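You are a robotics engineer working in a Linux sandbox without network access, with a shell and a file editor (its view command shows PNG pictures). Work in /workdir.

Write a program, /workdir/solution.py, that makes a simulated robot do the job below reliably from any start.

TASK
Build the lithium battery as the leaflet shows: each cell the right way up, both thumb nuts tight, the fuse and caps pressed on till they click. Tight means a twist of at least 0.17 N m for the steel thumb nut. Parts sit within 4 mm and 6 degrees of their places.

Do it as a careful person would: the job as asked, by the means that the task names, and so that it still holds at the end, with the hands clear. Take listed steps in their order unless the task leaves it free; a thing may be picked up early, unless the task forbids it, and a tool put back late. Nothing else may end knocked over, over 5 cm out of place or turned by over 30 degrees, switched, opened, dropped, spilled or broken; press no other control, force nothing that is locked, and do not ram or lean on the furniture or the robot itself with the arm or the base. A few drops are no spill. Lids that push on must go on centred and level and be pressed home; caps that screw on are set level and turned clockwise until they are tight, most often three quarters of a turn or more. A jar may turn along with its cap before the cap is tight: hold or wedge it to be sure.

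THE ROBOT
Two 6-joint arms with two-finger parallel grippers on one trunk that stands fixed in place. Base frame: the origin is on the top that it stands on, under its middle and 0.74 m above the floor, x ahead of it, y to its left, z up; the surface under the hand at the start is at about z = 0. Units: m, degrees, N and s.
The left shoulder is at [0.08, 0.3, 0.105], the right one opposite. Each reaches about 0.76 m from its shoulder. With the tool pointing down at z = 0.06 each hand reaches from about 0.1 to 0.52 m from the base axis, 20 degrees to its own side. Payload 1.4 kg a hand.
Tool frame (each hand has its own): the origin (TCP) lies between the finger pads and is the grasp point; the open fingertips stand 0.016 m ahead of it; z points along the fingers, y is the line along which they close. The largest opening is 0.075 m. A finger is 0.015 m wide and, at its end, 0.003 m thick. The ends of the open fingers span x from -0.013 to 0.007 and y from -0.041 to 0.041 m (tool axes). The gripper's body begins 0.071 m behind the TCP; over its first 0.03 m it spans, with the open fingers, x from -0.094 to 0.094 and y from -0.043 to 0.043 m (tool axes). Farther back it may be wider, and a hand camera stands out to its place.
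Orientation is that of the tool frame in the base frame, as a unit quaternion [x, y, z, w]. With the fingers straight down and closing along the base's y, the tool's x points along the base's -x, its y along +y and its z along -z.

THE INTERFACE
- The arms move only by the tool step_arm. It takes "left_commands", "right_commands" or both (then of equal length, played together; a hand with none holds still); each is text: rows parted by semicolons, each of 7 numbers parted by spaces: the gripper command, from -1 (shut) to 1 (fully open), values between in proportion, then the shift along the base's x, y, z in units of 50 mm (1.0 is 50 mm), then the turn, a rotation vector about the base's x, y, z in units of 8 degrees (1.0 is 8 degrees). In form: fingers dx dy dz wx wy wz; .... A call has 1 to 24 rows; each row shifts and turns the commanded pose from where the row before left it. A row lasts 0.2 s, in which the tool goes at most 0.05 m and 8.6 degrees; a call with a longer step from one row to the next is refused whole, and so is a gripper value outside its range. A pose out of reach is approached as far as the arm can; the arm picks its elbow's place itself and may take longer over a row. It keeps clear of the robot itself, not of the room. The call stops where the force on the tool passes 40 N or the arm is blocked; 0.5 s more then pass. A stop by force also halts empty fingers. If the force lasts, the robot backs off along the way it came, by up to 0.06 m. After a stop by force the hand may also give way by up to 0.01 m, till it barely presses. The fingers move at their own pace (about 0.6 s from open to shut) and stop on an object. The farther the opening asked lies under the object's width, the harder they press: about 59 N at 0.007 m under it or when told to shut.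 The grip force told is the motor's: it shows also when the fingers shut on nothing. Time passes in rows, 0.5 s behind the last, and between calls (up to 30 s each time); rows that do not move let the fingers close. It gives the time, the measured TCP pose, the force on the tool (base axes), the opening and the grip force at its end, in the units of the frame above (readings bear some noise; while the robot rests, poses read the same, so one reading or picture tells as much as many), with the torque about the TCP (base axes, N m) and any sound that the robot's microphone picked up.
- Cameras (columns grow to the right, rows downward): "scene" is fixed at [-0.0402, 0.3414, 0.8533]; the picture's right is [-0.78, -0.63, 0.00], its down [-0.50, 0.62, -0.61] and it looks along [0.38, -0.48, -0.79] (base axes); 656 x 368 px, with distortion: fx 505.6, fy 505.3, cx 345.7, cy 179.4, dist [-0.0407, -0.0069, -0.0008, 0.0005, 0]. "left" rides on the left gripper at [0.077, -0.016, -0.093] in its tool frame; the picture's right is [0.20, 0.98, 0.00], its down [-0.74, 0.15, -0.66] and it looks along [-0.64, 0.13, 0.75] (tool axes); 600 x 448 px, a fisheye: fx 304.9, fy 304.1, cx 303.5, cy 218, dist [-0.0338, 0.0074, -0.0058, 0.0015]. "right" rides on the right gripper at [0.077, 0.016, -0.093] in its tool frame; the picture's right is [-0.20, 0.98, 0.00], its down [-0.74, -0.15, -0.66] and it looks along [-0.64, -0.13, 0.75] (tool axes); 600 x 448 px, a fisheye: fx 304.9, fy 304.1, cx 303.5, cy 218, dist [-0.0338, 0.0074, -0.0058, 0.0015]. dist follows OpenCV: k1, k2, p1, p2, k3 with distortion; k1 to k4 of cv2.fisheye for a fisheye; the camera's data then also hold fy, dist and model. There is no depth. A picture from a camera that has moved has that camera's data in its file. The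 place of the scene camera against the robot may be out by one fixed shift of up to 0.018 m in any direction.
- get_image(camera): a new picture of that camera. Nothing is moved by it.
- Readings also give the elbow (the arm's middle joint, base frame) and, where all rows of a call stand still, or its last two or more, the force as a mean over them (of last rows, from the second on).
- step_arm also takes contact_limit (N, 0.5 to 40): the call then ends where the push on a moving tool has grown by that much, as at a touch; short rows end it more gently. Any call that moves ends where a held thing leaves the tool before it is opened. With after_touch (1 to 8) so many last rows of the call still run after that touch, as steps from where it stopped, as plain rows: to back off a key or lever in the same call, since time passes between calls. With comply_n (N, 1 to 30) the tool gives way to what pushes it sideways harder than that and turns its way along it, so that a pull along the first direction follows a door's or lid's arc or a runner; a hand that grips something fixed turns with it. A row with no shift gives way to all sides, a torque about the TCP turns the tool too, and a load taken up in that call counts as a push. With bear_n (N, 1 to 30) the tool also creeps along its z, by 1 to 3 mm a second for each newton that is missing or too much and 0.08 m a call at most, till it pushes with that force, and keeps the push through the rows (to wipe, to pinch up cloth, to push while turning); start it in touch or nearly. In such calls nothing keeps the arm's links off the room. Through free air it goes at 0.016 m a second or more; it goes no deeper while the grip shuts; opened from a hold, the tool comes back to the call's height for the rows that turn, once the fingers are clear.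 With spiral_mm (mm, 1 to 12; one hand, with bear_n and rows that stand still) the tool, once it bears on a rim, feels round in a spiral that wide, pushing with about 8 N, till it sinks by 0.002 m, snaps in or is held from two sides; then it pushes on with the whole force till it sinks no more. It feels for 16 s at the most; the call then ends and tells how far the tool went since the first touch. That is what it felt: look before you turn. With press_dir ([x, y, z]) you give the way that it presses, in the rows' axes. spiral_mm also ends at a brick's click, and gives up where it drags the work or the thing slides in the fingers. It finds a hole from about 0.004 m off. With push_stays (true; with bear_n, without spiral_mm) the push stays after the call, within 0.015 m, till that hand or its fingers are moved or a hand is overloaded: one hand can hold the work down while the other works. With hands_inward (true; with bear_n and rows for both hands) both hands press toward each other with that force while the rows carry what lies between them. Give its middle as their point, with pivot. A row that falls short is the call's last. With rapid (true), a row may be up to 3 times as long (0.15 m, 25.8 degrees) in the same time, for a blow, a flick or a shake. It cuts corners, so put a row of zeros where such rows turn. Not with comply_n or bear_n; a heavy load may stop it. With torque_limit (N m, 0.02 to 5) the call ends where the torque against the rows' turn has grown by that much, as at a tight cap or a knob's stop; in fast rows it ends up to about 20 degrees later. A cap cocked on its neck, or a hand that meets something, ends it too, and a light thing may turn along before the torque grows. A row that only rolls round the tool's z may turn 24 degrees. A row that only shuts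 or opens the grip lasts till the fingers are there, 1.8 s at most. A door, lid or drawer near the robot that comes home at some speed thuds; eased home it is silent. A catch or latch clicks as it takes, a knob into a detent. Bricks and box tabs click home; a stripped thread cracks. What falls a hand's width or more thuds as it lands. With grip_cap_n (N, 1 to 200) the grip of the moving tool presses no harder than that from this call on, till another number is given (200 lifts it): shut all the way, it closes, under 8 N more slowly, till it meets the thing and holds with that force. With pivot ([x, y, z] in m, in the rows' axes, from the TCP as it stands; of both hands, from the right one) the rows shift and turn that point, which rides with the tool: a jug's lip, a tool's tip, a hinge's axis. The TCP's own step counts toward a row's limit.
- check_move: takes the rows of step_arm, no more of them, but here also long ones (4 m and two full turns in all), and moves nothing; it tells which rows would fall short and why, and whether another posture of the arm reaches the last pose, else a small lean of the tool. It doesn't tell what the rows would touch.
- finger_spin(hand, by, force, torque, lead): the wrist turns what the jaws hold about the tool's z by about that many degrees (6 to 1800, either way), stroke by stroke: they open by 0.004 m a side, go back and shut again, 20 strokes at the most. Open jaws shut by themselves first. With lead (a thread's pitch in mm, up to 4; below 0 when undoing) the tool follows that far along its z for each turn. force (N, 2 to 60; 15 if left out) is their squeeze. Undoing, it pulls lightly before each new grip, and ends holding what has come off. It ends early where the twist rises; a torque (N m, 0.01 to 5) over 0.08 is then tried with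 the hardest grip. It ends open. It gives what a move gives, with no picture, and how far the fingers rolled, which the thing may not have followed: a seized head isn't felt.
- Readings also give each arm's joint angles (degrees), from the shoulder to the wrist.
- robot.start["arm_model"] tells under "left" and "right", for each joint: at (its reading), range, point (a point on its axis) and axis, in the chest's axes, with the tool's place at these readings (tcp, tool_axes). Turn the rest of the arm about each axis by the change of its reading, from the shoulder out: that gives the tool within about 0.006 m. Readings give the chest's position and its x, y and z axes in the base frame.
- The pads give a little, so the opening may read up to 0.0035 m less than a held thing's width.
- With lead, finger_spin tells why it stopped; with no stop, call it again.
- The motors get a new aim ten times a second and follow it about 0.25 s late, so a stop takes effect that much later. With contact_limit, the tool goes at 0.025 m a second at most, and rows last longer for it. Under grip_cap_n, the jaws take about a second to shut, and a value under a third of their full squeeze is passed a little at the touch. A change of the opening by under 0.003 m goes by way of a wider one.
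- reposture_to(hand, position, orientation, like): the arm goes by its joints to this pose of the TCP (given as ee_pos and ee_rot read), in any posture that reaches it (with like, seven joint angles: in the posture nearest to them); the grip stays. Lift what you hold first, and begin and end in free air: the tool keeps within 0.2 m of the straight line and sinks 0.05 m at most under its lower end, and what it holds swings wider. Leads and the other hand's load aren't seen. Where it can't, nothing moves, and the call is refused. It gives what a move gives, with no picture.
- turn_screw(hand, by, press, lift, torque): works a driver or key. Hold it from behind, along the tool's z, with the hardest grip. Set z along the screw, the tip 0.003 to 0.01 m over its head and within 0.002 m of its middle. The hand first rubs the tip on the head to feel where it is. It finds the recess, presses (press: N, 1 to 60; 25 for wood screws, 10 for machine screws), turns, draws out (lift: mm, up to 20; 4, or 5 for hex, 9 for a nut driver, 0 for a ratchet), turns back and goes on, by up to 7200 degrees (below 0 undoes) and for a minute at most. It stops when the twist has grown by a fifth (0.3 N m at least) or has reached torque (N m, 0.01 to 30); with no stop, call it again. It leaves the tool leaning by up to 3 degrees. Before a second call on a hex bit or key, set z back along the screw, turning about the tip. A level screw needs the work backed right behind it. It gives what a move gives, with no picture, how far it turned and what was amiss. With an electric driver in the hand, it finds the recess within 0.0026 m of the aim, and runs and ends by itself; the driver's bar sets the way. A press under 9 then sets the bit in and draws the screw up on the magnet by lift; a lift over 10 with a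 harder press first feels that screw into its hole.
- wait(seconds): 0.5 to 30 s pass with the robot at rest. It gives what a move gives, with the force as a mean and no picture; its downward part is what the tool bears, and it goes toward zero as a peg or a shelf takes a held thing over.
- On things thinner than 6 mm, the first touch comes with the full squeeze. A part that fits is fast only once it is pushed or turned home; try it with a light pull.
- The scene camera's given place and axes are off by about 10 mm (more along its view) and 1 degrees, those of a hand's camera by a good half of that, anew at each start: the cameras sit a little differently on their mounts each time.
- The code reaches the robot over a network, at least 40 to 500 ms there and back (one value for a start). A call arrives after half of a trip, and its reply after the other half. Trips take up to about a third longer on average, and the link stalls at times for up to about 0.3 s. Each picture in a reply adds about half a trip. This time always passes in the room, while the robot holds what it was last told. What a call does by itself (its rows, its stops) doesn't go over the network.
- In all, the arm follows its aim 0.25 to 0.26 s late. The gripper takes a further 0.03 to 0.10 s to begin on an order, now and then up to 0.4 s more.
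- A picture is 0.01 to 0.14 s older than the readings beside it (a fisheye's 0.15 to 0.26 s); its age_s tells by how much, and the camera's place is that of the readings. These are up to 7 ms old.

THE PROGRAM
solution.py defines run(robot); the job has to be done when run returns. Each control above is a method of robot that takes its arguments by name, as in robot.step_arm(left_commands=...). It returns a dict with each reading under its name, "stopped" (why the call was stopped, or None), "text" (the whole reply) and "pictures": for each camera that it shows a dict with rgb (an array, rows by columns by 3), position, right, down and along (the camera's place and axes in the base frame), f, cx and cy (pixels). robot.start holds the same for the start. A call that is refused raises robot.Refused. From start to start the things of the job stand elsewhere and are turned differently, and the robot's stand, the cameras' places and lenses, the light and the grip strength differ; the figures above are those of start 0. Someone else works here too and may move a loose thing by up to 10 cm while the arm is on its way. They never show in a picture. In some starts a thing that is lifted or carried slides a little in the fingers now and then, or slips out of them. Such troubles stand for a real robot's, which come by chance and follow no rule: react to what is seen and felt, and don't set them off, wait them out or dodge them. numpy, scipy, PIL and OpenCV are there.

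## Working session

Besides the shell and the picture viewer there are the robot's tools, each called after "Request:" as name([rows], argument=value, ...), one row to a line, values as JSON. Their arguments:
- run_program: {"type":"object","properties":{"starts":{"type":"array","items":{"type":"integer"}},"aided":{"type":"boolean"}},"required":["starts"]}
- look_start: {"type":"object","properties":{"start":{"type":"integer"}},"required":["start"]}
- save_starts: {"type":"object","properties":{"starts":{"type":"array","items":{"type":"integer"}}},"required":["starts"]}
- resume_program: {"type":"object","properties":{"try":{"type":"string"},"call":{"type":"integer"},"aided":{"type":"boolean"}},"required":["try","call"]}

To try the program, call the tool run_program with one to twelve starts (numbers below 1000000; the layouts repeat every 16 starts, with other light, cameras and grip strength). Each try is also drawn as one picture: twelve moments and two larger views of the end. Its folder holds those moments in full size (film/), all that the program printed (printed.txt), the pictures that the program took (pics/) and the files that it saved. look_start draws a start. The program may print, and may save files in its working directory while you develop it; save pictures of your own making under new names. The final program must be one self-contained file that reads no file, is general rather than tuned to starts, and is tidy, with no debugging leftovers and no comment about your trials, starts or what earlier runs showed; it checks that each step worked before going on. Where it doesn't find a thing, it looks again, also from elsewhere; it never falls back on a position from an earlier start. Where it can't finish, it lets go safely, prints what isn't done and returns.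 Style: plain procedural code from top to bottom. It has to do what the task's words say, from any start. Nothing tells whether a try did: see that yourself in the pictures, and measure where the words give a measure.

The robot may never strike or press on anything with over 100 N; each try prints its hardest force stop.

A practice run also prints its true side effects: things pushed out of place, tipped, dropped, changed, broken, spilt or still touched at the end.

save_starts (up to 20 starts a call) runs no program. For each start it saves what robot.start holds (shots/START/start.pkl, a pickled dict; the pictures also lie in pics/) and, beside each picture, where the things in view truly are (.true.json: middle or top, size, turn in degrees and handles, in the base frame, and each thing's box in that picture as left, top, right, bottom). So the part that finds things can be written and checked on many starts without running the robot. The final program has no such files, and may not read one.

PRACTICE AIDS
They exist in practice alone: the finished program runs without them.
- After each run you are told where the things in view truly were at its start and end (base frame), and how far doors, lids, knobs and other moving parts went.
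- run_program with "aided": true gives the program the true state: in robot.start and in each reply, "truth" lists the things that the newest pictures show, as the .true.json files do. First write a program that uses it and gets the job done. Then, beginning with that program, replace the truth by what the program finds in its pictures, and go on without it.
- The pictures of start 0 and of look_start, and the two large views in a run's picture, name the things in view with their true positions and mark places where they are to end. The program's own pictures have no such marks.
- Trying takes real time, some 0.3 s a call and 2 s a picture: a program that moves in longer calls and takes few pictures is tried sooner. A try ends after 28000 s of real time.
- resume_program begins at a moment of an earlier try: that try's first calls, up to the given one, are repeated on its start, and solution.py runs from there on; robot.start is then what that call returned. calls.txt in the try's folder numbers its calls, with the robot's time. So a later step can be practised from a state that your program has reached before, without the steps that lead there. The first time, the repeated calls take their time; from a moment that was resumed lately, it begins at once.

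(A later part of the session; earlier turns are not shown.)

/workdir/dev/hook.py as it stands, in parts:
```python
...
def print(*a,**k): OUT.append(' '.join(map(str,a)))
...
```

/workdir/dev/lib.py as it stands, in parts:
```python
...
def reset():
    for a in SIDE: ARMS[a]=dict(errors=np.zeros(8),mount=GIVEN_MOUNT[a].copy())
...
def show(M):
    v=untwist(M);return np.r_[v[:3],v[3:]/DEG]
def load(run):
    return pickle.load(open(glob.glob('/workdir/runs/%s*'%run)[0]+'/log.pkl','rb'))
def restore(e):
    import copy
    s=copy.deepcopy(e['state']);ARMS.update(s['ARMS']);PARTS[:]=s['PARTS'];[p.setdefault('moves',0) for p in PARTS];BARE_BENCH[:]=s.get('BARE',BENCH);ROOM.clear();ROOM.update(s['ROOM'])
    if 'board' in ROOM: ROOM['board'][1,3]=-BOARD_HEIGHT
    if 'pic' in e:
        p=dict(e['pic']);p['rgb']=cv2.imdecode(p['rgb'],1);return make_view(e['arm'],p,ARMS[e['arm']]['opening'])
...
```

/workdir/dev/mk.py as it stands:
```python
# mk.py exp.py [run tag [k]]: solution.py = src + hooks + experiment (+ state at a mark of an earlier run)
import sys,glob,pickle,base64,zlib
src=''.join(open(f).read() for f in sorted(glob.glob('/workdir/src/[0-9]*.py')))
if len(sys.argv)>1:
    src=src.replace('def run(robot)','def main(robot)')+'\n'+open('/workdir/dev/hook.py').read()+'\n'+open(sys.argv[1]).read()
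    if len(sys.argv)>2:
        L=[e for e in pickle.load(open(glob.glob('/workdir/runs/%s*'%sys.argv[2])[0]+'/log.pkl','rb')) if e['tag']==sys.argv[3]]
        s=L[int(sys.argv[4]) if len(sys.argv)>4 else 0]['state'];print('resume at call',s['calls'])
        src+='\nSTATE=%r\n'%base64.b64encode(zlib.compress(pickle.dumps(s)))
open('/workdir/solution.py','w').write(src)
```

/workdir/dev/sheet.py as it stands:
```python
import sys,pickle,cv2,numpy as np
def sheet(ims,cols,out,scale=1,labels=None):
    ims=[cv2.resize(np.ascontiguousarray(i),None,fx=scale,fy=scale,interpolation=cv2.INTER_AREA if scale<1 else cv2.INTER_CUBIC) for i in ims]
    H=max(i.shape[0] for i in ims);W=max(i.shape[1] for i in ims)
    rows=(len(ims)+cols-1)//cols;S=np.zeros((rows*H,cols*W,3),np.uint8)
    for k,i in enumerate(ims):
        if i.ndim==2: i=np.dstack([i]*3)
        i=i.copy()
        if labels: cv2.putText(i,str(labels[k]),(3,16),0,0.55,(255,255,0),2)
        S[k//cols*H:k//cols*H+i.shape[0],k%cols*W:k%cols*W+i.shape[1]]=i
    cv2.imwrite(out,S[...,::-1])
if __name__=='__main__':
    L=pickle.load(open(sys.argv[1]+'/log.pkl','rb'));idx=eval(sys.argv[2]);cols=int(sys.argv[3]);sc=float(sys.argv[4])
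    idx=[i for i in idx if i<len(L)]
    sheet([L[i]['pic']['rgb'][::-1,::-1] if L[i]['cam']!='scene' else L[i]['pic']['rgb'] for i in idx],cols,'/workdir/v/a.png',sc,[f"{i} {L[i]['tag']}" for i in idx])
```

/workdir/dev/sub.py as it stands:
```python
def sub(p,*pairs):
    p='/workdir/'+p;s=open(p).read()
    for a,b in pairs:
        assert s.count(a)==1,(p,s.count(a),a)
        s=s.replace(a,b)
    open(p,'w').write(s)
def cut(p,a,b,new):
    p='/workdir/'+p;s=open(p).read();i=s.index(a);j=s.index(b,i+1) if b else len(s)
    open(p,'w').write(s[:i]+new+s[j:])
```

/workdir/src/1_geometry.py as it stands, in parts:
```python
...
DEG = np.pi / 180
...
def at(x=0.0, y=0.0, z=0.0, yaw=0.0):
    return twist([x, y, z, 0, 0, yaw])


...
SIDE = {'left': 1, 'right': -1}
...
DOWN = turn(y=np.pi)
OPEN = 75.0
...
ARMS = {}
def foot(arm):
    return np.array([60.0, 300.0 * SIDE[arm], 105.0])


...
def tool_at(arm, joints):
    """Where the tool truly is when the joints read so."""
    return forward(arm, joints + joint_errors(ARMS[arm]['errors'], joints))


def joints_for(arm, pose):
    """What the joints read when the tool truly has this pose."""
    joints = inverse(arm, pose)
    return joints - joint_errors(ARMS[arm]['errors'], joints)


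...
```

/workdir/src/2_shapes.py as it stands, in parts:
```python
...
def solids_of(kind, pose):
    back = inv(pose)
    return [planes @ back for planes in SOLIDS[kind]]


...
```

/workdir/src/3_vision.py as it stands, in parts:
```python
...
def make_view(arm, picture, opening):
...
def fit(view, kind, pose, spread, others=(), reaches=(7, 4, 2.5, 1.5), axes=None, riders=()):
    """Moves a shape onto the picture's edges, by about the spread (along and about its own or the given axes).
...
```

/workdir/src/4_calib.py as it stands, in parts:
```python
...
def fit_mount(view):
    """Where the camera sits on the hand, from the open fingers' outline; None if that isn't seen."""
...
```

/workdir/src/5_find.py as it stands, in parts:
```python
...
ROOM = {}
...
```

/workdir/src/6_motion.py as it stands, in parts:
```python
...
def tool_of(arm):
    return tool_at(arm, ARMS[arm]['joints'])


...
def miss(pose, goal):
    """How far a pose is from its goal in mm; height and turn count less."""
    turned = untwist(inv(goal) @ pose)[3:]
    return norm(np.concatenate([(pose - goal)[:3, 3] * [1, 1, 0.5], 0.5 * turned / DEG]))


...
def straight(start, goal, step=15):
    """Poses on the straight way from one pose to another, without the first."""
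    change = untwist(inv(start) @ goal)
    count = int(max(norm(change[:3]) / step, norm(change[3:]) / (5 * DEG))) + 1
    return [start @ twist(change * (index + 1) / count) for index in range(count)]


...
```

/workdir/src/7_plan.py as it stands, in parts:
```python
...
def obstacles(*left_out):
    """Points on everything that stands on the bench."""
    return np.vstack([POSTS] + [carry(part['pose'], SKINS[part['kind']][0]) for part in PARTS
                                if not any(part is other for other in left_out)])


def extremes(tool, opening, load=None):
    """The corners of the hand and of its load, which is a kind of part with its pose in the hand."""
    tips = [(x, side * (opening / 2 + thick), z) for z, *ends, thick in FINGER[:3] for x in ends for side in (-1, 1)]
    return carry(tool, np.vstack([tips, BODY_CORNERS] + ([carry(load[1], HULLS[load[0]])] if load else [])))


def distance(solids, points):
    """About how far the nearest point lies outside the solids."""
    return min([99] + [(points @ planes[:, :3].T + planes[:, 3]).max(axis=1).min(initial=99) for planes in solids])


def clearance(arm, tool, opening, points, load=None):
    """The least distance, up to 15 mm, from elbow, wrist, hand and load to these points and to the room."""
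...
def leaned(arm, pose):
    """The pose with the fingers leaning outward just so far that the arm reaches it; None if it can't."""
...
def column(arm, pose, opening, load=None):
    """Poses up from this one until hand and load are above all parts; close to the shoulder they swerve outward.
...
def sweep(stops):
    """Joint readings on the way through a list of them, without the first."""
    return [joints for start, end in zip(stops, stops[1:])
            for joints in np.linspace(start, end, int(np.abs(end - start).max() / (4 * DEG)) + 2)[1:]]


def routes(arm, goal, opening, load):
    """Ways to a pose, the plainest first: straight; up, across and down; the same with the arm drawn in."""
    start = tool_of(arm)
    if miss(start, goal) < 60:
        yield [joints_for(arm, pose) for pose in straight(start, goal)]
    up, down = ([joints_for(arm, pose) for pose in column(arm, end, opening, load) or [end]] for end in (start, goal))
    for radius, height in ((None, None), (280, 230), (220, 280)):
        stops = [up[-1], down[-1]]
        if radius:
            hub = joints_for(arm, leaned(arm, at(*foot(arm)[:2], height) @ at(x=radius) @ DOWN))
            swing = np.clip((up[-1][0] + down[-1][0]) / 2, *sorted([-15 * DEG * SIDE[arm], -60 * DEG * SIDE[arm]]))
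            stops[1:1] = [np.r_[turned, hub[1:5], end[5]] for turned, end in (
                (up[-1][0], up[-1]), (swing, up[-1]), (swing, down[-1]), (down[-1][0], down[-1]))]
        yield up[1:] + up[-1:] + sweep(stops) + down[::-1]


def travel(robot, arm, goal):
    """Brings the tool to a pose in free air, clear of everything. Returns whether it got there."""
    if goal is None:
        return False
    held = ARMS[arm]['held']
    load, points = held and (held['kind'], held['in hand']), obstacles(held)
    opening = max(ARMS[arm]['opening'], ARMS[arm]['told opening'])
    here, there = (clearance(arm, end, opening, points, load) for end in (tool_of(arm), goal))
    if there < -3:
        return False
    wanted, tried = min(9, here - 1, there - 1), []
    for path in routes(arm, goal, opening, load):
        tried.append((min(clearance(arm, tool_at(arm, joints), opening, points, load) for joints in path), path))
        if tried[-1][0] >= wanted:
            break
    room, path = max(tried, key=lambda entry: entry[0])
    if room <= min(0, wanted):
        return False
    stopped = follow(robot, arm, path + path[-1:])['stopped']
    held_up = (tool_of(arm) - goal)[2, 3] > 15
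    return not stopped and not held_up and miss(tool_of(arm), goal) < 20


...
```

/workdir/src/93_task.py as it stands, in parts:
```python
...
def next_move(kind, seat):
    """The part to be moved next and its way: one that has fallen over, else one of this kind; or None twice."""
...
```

View /workdir/v/a.png

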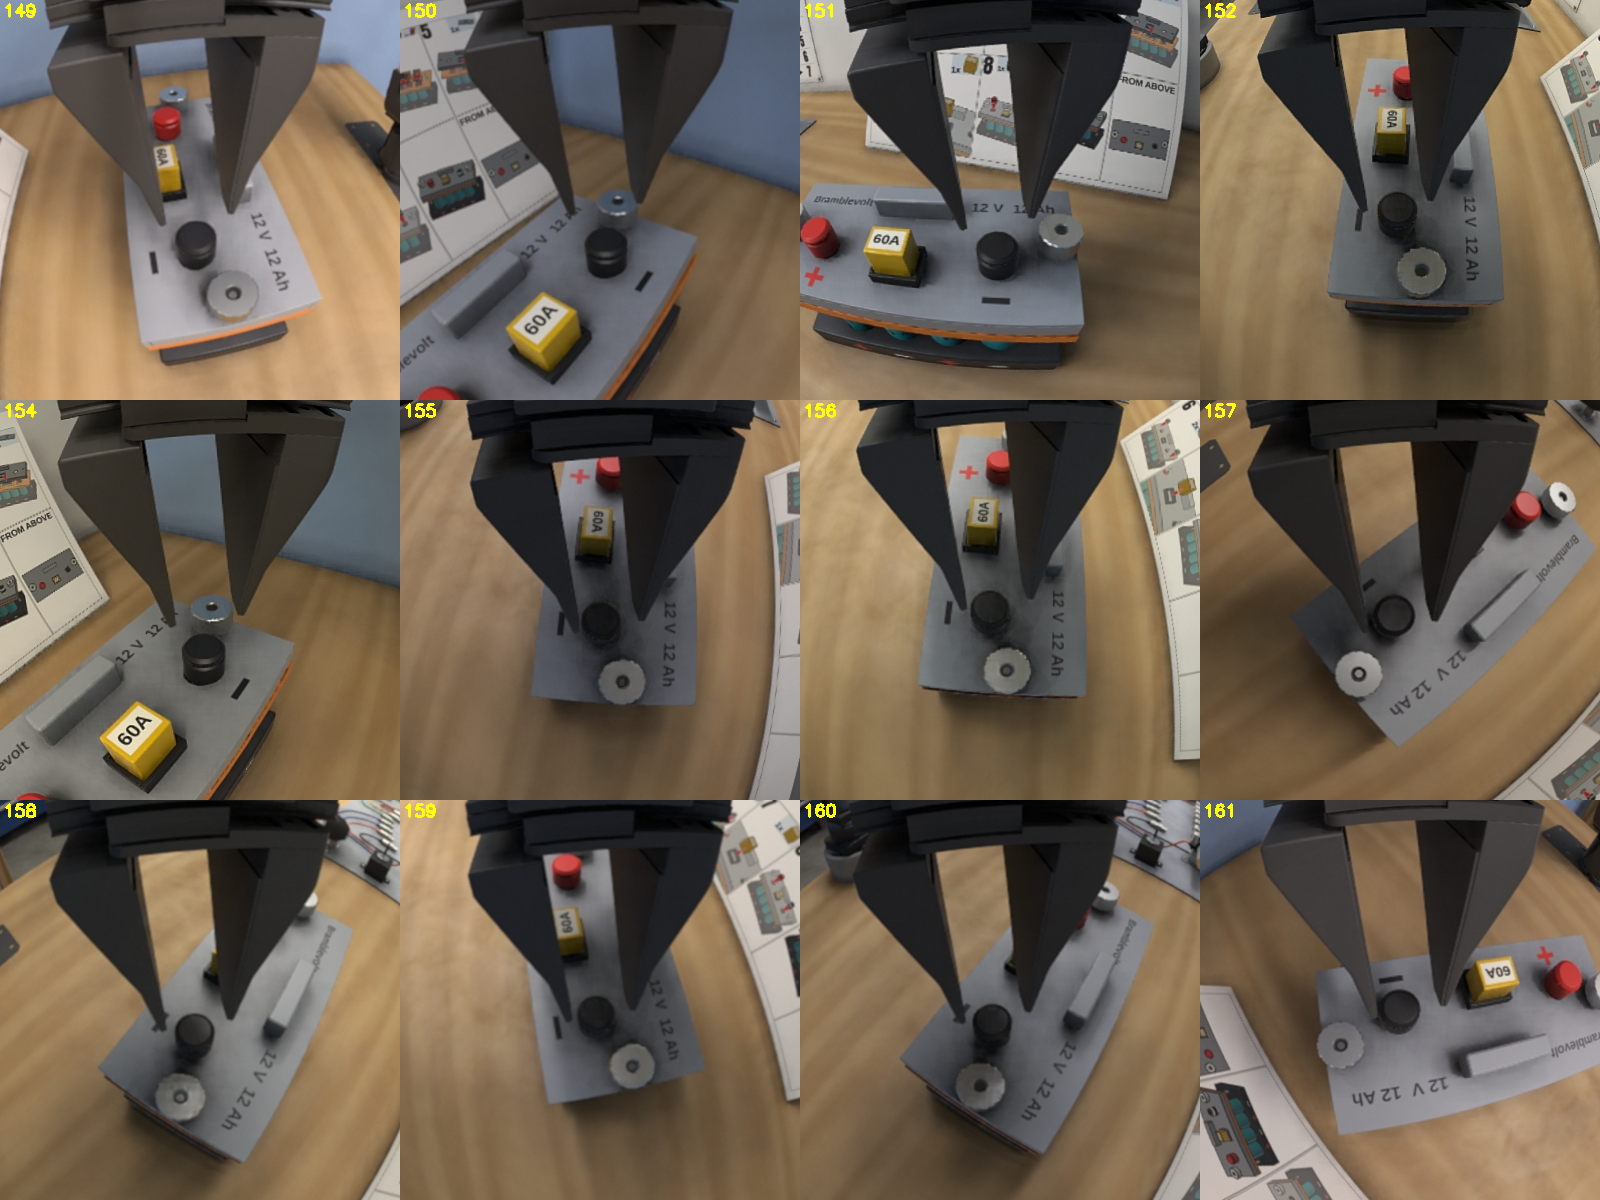

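```bash
cd /workdir; export OMP_NUM_THREADS=1; python3 - <<'E'
import sys,glob,cv2
sys.path.insert(0,'/workdir/dev')
from sheet import sheet
ims=[];lab=[]
for d in sorted(glob.glob('/workdir/runs/052_start*')):
    ims.append(cv2.imread(sorted(glob.glob(d+'/film/*.png'))[-1])[:,:,::-1]);lab.append(d.split('start')[1])
sheet(ims,3,'/workdir/v/b.png',0.85,lab)
E
cat runs/052_start159/pics/855_right.json | head -c 600
```

```text
{"position": [0.3309, -0.436, 0.2394], "right": [-0.9724, 0.2139, -0.0929], "down": [0.1688, 0.9204, 0.3525], "along": [0.1609, 0.3271, -0.9312], "f": 304.9, "cx": 303.5, "cy": 218.0, "fy": 304.1, "dist": [-0.0338, 0.0074, -0.0058, 0.0015], "model": "fisheye", "age_s": 0.183}
```

View /workdir/v/b.png

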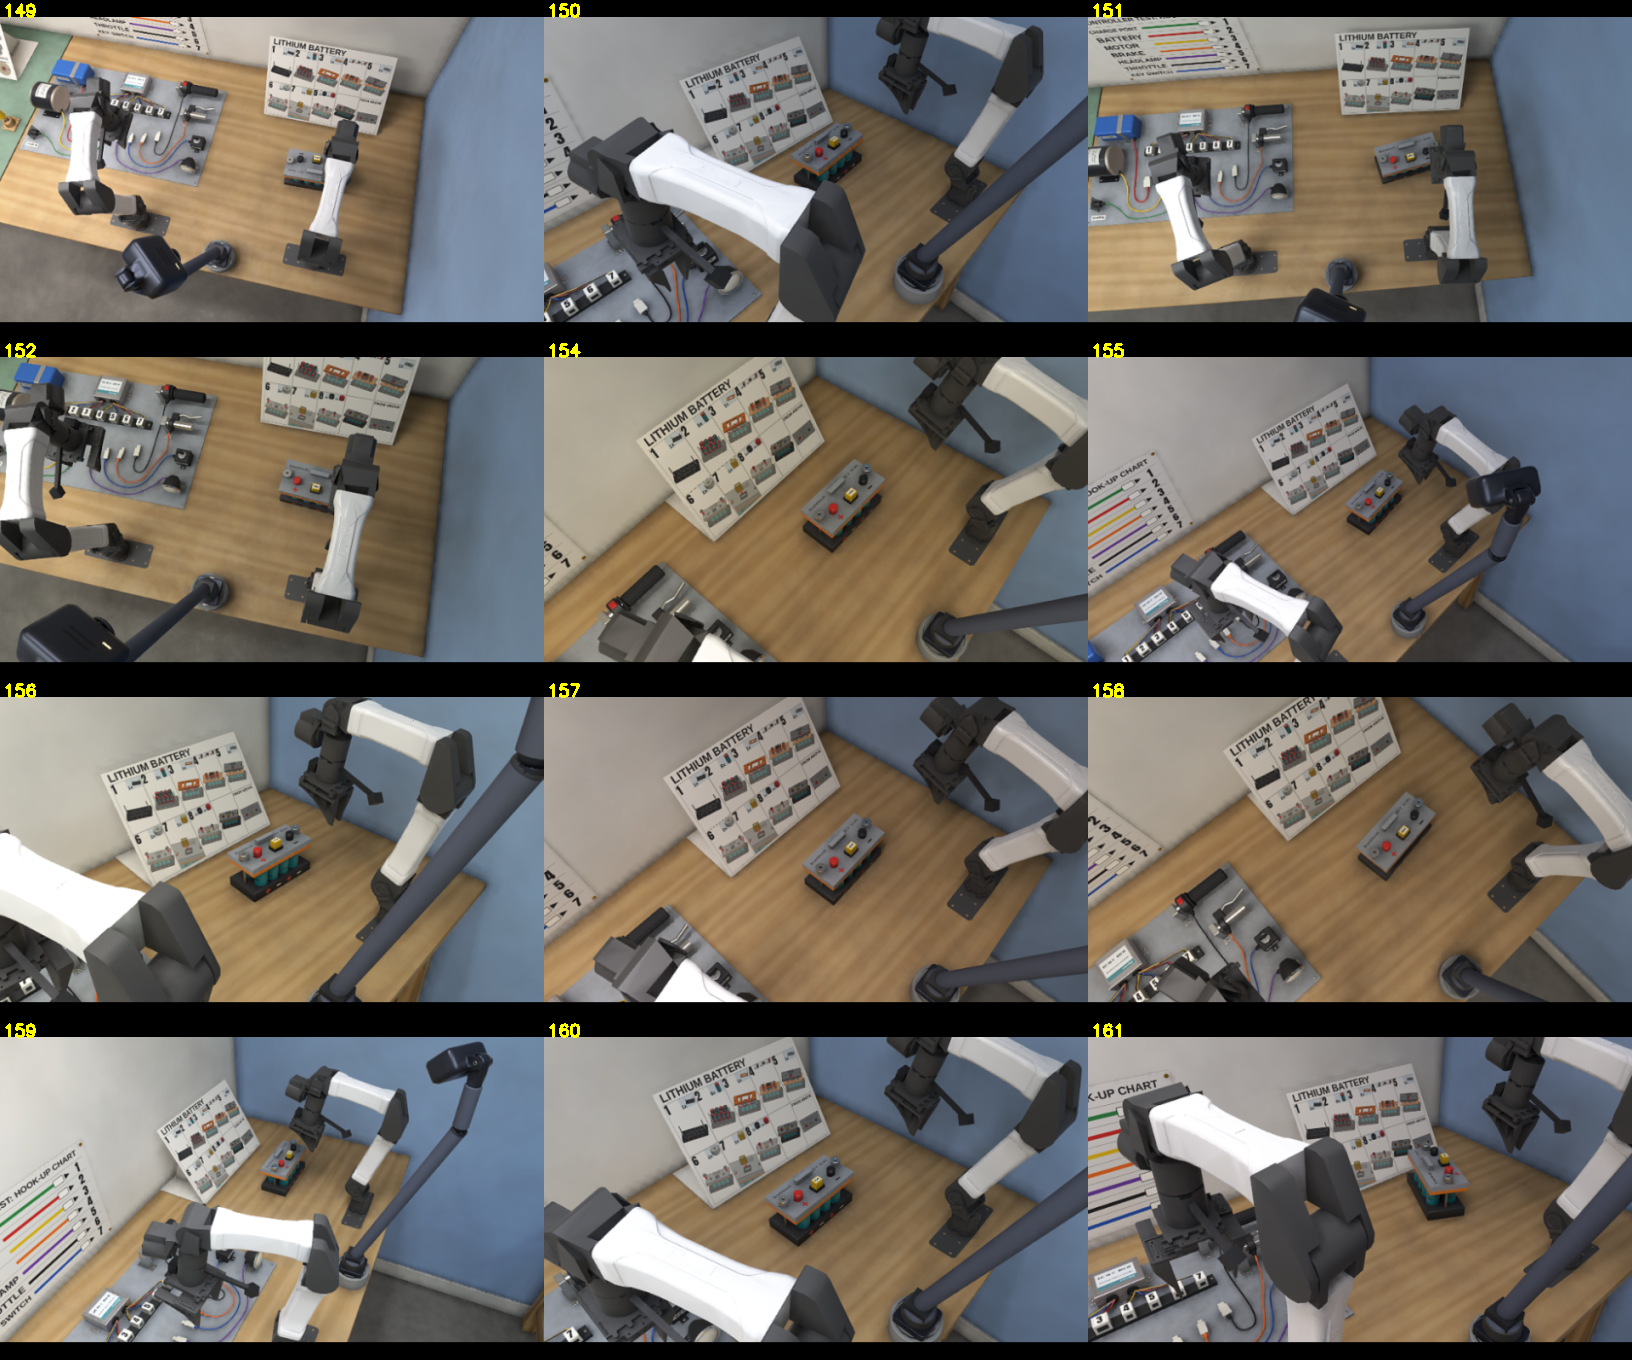

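```bash
cd /workdir; export OMP_NUM_THREADS=1; cat > dev/audit.py <<'E'
exec(open('/workdir/dev/lib.py').read())
import json
def go(d):
    reset();fs=sorted((f for f in glob.glob(d+'/pics/*.png') if 'scene' not in f),key=lambda f:int(os.path.basename(f).split('_')[0]))
    rows=[];got=set()
    for f in fs:
        n,arm=os.path.basename(f)[:-4].split('_')[:2];n=int(n)
        if n==0: continue
        p=json.load(open(f[:-4]+'.json'));p['rgb']=cv2.imread(f)[:,:,::-1];v=make_view(arm,p,OPEN)
        if arm not in got:
            m=fit_mount(v)
            if m is not None: ARMS[arm]['mount']=v['mount']=m;got.add(arm)
        s=fit(v,'fingers',v['tool'],np.array([.3,.3,.3,.001,.001,.001]),(),(2,1.5))[1]
        rows.append((n,arm,f,v['tool'][:3,3].round(),s>0.5))
    return d,rows
if __name__=='__main__':
    from multiprocessing import Pool
    R=dict(Pool(2).map(go,sorted(glob.glob('/workdir/runs/%s_start*'%sys.argv[1])),1));pickle.dump(R,open('/workdir/v/audit.pkl','wb'))
    for d,rows in R.items():
        ep=[];
        for i,r in enumerate(rows):
            if r[4] and (i==0 or not rows[i-1][4]): ep.append([r[0],0])
            if r[4]: ep[-1][1]+=1
        print(d[-3:],ep)
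E
timeout 560 python3 dev/audit.py 052
```

```text
149 [[4, 13], [245, 2]]
150 [[4, 36], [188, 1]]
151 [[4, 13]]
152 [[4, 14]]
154 [[4, 13], [332, 1], [365, 1], [408, 1], [528, 2]]
155 [[4, 13]]
156 [[4, 14]]
157 [[4, 13], [486, 1], [512, 1]]
158 [[4, 13], [407, 1], [603, 1]]
159 [[4, 13]]
160 [[4, 11]]
161 [[4, 13], [365, 1], [478, 2], [511, 2], [541, 2]]
```

```bash
cd /workdir; export OMP_NUM_THREADS=1; python3 - <<'E'
import pickle,sys,cv2,numpy as np
sys.path.insert(0,'/workdir/dev')
from sheet import sheet
R=pickle.load(open('/workdir/v/audit.pkl','rb'));ims=[];lab=[]
for d,rows in R.items():
    for i,r in enumerate(rows):
        if r[4] and r[0]>100 and not rows[i-1][4]:
            for k in (i-1,i):
                ims.append(cv2.imread(rows[k][2])[:,:,::-1][::-1,::-1]);lab.append('%s:%d z%d'%(d[-3:],rows[k][0],rows[k][3][2]))
sheet(ims,6,'/workdir/v/a.png',0.5,lab)
E
```

```text
(no output)
```

View /workdir/v/a.png

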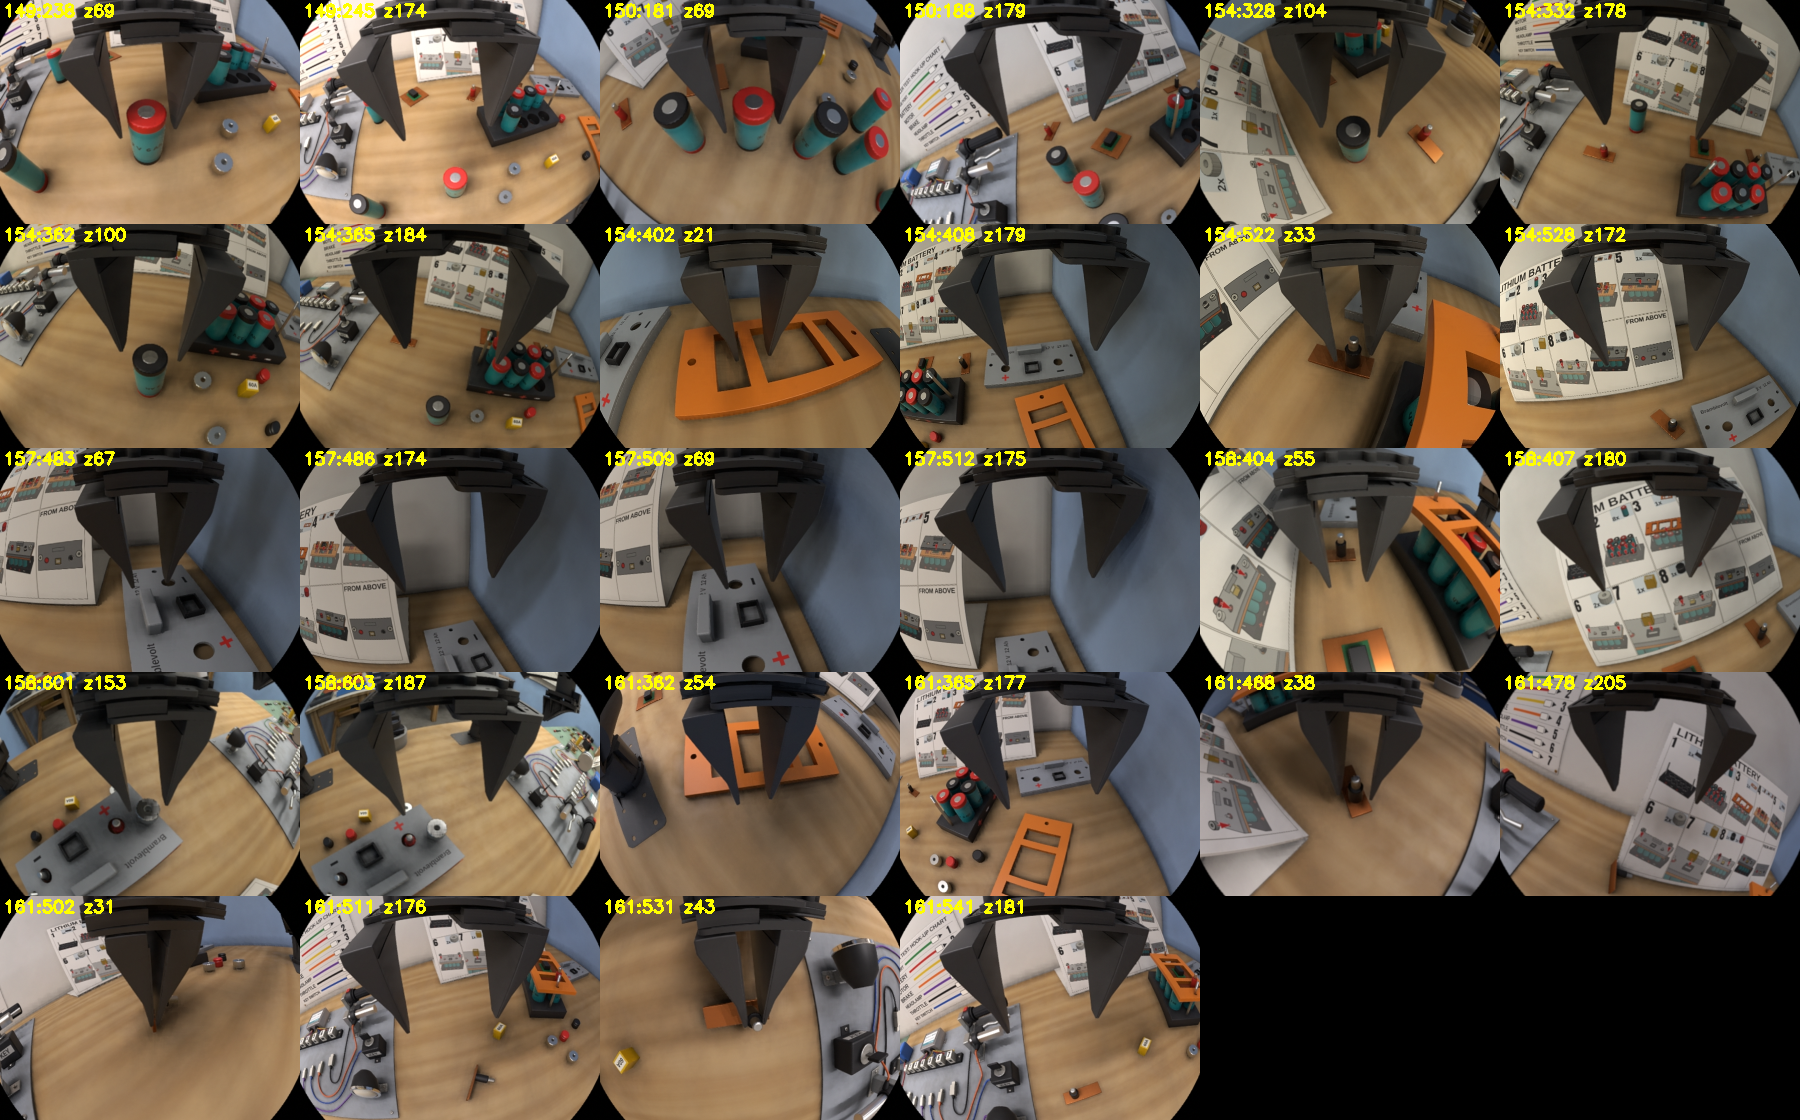

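```bash
cd /workdir; export OMP_NUM_THREADS=1; python3 - <<'E'
import pickle,sys,cv2,numpy as np
sys.path.insert(0,'/workdir/dev')
from sheet import sheet
R=pickle.load(open('/workdir/v/audit.pkl','rb'));ims=[];lab=[]
def share(f):
    h=cv2.cvtColor(cv2.imread(f),cv2.COLOR_BGR2HSV)
    return ((h[...,0]>5)&(h[...,0]<17)&(h[...,1]>175)&(h[...,2]>80)).mean(),((h[...,0]>80)&(h[...,0]<100)&(h[...,1]>110)).mean()
for d,rows in R.items():
    c=[r for r in rows if 250<r[0]<520 and 95<r[3][2]<175 and r[3][0]>280]
    S=[share(r[2]) for r in c]
    k=next((i for i,s in enumerate(S) if s[0]>0.05 and s[1]>0.006 and i),0)
    r=c[k];ims.append(cv2.imread(r[2])[:,:,::-1][::-1,::-1]);lab.append('%s:%d'%(d[-3:],r[0]))
sheet(ims,4,'/workdir/v/a.png',0.75,lab)
exec(open('/workdir/dev/lib.py').read())
L=load('051_start141')
print([(e['state']['calls'],e.get('tag')) for e in L if 436<e['state']['calls']<456])
e=[e for e in L if e['state']['calls']<=437][-1];restore({'state':e['state']})
p,w=next_move('cover',at(z=85));print(show(p['pose']),w['cost'],w['arm'],'seat' in w,show(w['end']));end=w['end']
e=[e for e in L if e['state']['calls']<=452][-1];restore({'state':e['state']});arm='right';held=ARMS[arm]['held']
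if held:
    held['in hand']=held['in hand'];goal=leaned(arm,at(z=30)@end@inv(held['in hand']));load=(held['kind'],held['in hand']);pts=obstacles(held);op=ARMS[arm]['opening']
    print('here',clearance(arm,tool_of(arm),op,pts,load),'there',clearance(arm,goal,op,pts,load),ARMS[arm]['joints']/DEG,joints_for(arm,goal)/DEG)
    for path in routes(arm,goal,op,load):
        c=np.array([clearance(arm,tool_at(arm,j),op,pts,load) for j in path]);k=c.argmin();T=tool_at(arm,path[k])
        print(len(path),k,c.min().round(1),T[:3,3],{n:round(distance([s],extremes(T,op,load)),1) for n,s in ROOM.items()},distance(solids_of('cover',T@load[1]),pts))
E
```

```text
[(437, 'leave'), (437, 'begin cover'), (439, 'reach_for'), (441, 'reach_for'), (443, 'reach_for'), (452, 'pick'), (455, 'set_down')]
[ 516.31 -392.1    -0.36   -0.42    0.05    5.96] 1.0342238716308114 right False [200.   100.     0.     0.     0.   -26.03]
here 15 there 8.942974859812296 [-10.62  35.02  43.12  80.02  -2.91 -15.78] [69.28 43.13 57.96 83.38 17.03 95.66]
39 2 -6.5 [ 511.7  -321.22  194.6 ] {'leaflet': np.float64(-6.5), 'wall': np.float64(93.5), 'board': 99} 99
76 59 -20.9 [136.19  38.42 243.05] {'leaflet': 99, 'wall': 99, 'board': 99} -6.373576370389372
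85 67 -20.7 [148.26  33.46 280.04] {'leaflet': 99, 'wall': 99, 'board': 99} -5.659702864240096
```

View /workdir/v/a.png

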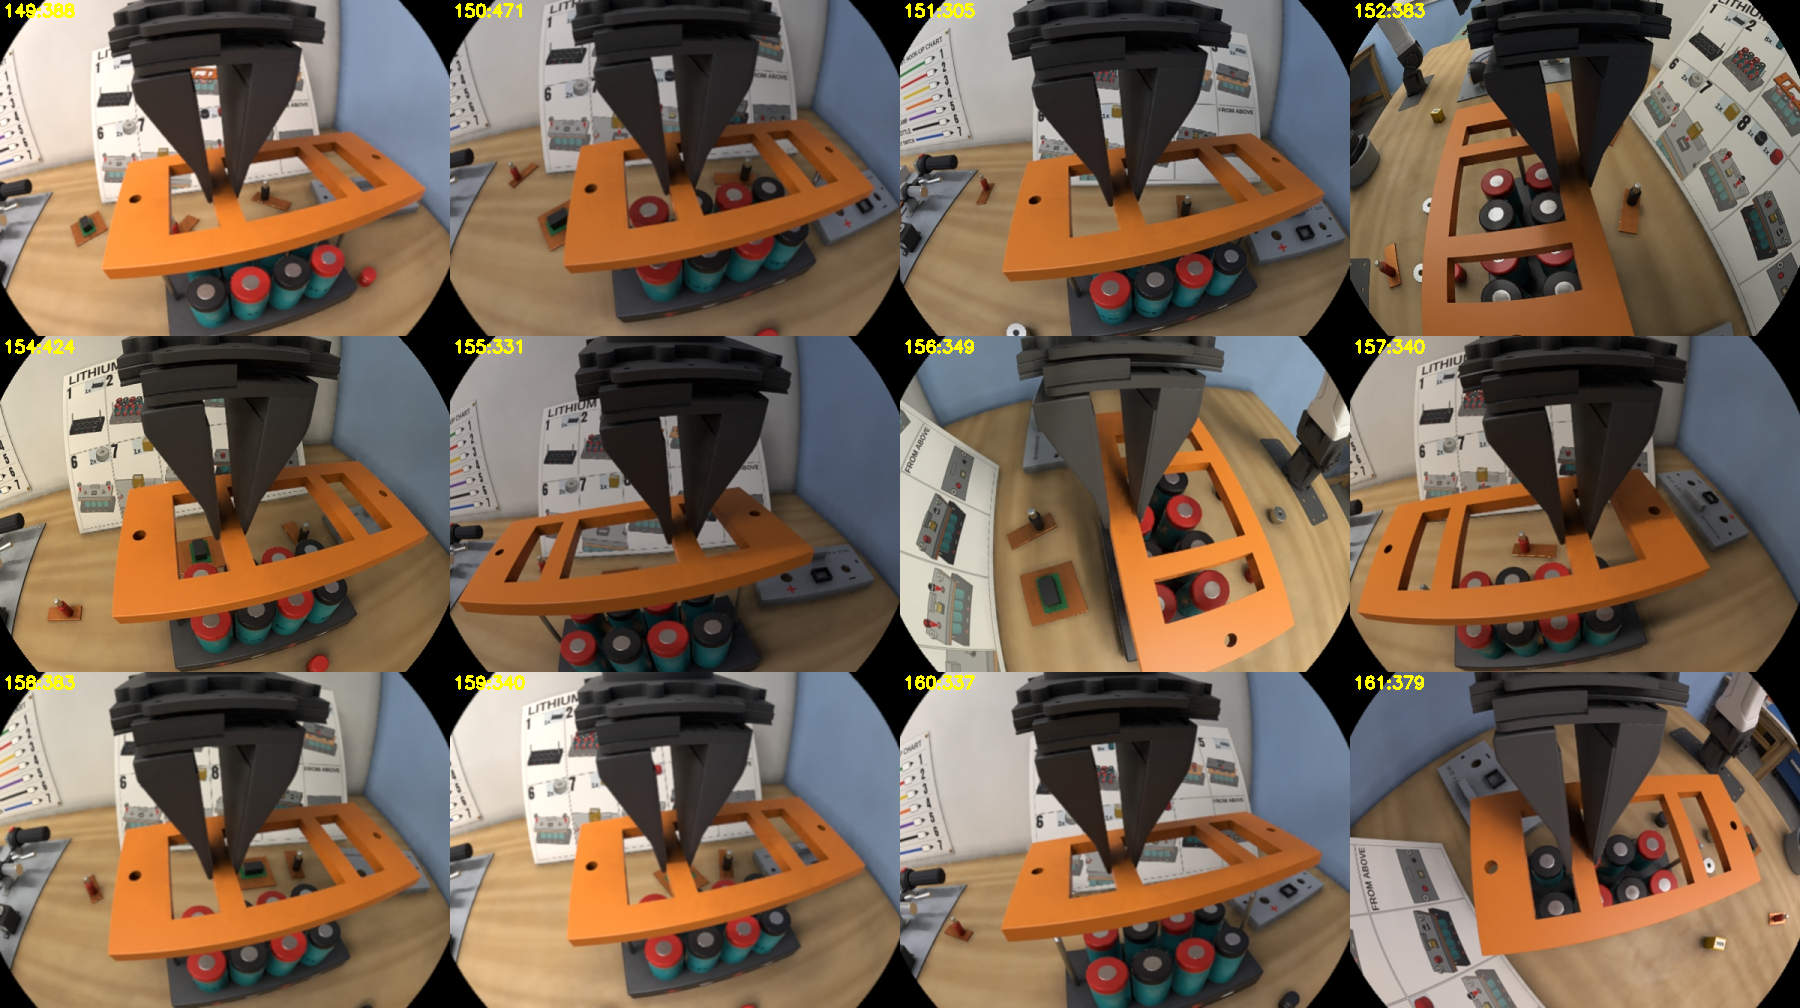

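```bash
cd /workdir; export OMP_NUM_THREADS=1; python3 - <<'E'
exec(open('/workdir/dev/sub.py').read())
cut('src/7_plan.py','def routes(','\n\ndef travel(','''def routes(arm, goal, opening, load):
    """Ways to a pose, the plainest first: straight; up, across and down; that with the arm drawn in, wholly or partly."""
    start = tool_of(arm)
    if miss(start, goal) < 60:
        yield [joints_for(arm, pose) for pose in straight(start, goal)]
    up, down = ([joints_for(arm, pose) for pose in column(arm, end, opening, load) or [end]] for end in (start, goal))
    swing = np.clip((up[-1][0] + down[-1][0]) / 2, *sorted([-15 * DEG * SIDE[arm], -60 * DEG * SIDE[arm]]))
    turns = [(up[-1][0], up[-1][5]), (swing, up[-1][5]), (swing, down[-1][5]), (down[-1][0], down[-1][5])]
    for radius, height, drawn_in in ((280, 230, []), (280, 230, turns), (220, 280, turns),
                                     (280, 230, turns[:3]), (280, 230, turns[1:])):
        hub = joints_for(arm, leaned(arm, at(*foot(arm)[:2], height) @ at(x=radius) @ DOWN))
        stops = [up[-1], *(np.r_[turned, hub[1:5], roll] for turned, roll in drawn_in), down[-1]]
        yield up[1:] + up[-1:] + sweep(stops) + down[::-1]
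''')
sub('src/7_plan.py',('up, across and down; that with the arm drawn in, wholly or partly."""','up, across and down; that with the arm drawn in for a stretch."""'))
exec(open('/workdir/dev/lib.py').read())
new=routes
src=open('/workdir/dev/src_052/7_plan.py').read();exec(src[src.index('def routes('):src.index('def travel(')]);old=routes
L=load('051_start141')
e=[e for e in L if e['state']['calls']<=437][-1];restore({'state':e['state']})
p,w=next_move('cover',at(z=85));end=w['end']
e=[e for e in L if e['state']['calls']<=452][-1];restore({'state':e['state']});arm='right';held=ARMS[arm]['held']
goal=leaned(arm,at(z=30)@end@inv(held['in hand']));load_=(held['kind'],held['in hand']);pts=obstacles(held);op=ARMS[arm]['opening']
A,B=list(old(arm,goal,op,load_)),list(new(arm,goal,op,load_))
print('first routes unchanged',[np.allclose(a,b) for a,b in zip(A,B)])
for path in B:
    c=np.array([clearance(arm,tool_at(arm,j),op,pts,load_) for j in path]);k=c.argmin()
    print(len(path),k,c.min().round(1),tool_at(arm,path[k])[:3,3],'leeway',round(min(map(leeway,path))/DEG,1))
E
awk 'length>120' src/*.py; grep -h "set_down False\|approach False" -B1 runs/051_start*/out.txt | grep -c False
```

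```text
first routes unchanged [True, True, True]
39 2 -6.5 [ 511.7  -321.22  194.6 ] leeway 3.0
76 59 -20.9 [136.19  38.42 243.05] leeway 3.0
85 67 -20.7 [148.26  33.46 280.04] leeway 3.0
69 68 8.9 [208.31 122.65  64.88] leeway 3.0
66 49 -20.9 [136.19  38.42 243.05] leeway 3.0
19
```

```bash
cd /workdir; python3 dev/mk.py; python3 -c "exec(open('solution.py').read());print('loads')"; diff solution.py dev/clean_052.py; cp solution.py dev/clean_053.py
```

```text
loads
1142c1142
<     """Ways to a pose, the plainest first: straight; up, across and down; that with the arm drawn in for a stretch."""
---
>     """Ways to a pose, the plainest first: straight; up, across and down; the same with the arm drawn in."""
1147,1152c1147,1153
<     swing = np.clip((up[-1][0] + down[-1][0]) / 2, *sorted([-15 * DEG * SIDE[arm], -60 * DEG * SIDE[arm]]))
<     turns = [(up[-1][0], up[-1][5]), (swing, up[-1][5]), (swing, down[-1][5]), (down[-1][0], down[-1][5])]
<     for radius, height, drawn_in in ((280, 230, []), (280, 230, turns), (220, 280, turns),
<                                      (280, 230, turns[:3]), (280, 230, turns[1:])):
<         hub = joints_for(arm, leaned(arm, at(*foot(arm)[:2], height) @ at(x=radius) @ DOWN))
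<         stops = [up[-1], *(np.r_[turned, hub[1:5], roll] for turned, roll in drawn_in), down[-1]]
---
>     for radius, height in ((None, None), (280, 230), (220, 280)):
>         stops = [up[-1], down[-1]]
>         if radius:
>             hub = joints_for(arm, leaned(arm, at(*foot(arm)[:2], height) @ at(x=radius) @ DOWN))
>             swing = np.clip((up[-1][0] + down[-1][0]) / 2, *sorted([-15 * DEG * SIDE[arm], -60 * DEG * SIDE[arm]]))
>             stops[1:1] = [np.r_[turned, hub[1:5], end[5]] for turned, end in (
>                 (up[-1][0], up[-1]), (swing, up[-1]), (swing, down[-1]), (down[-1][0], down[-1]))]
```

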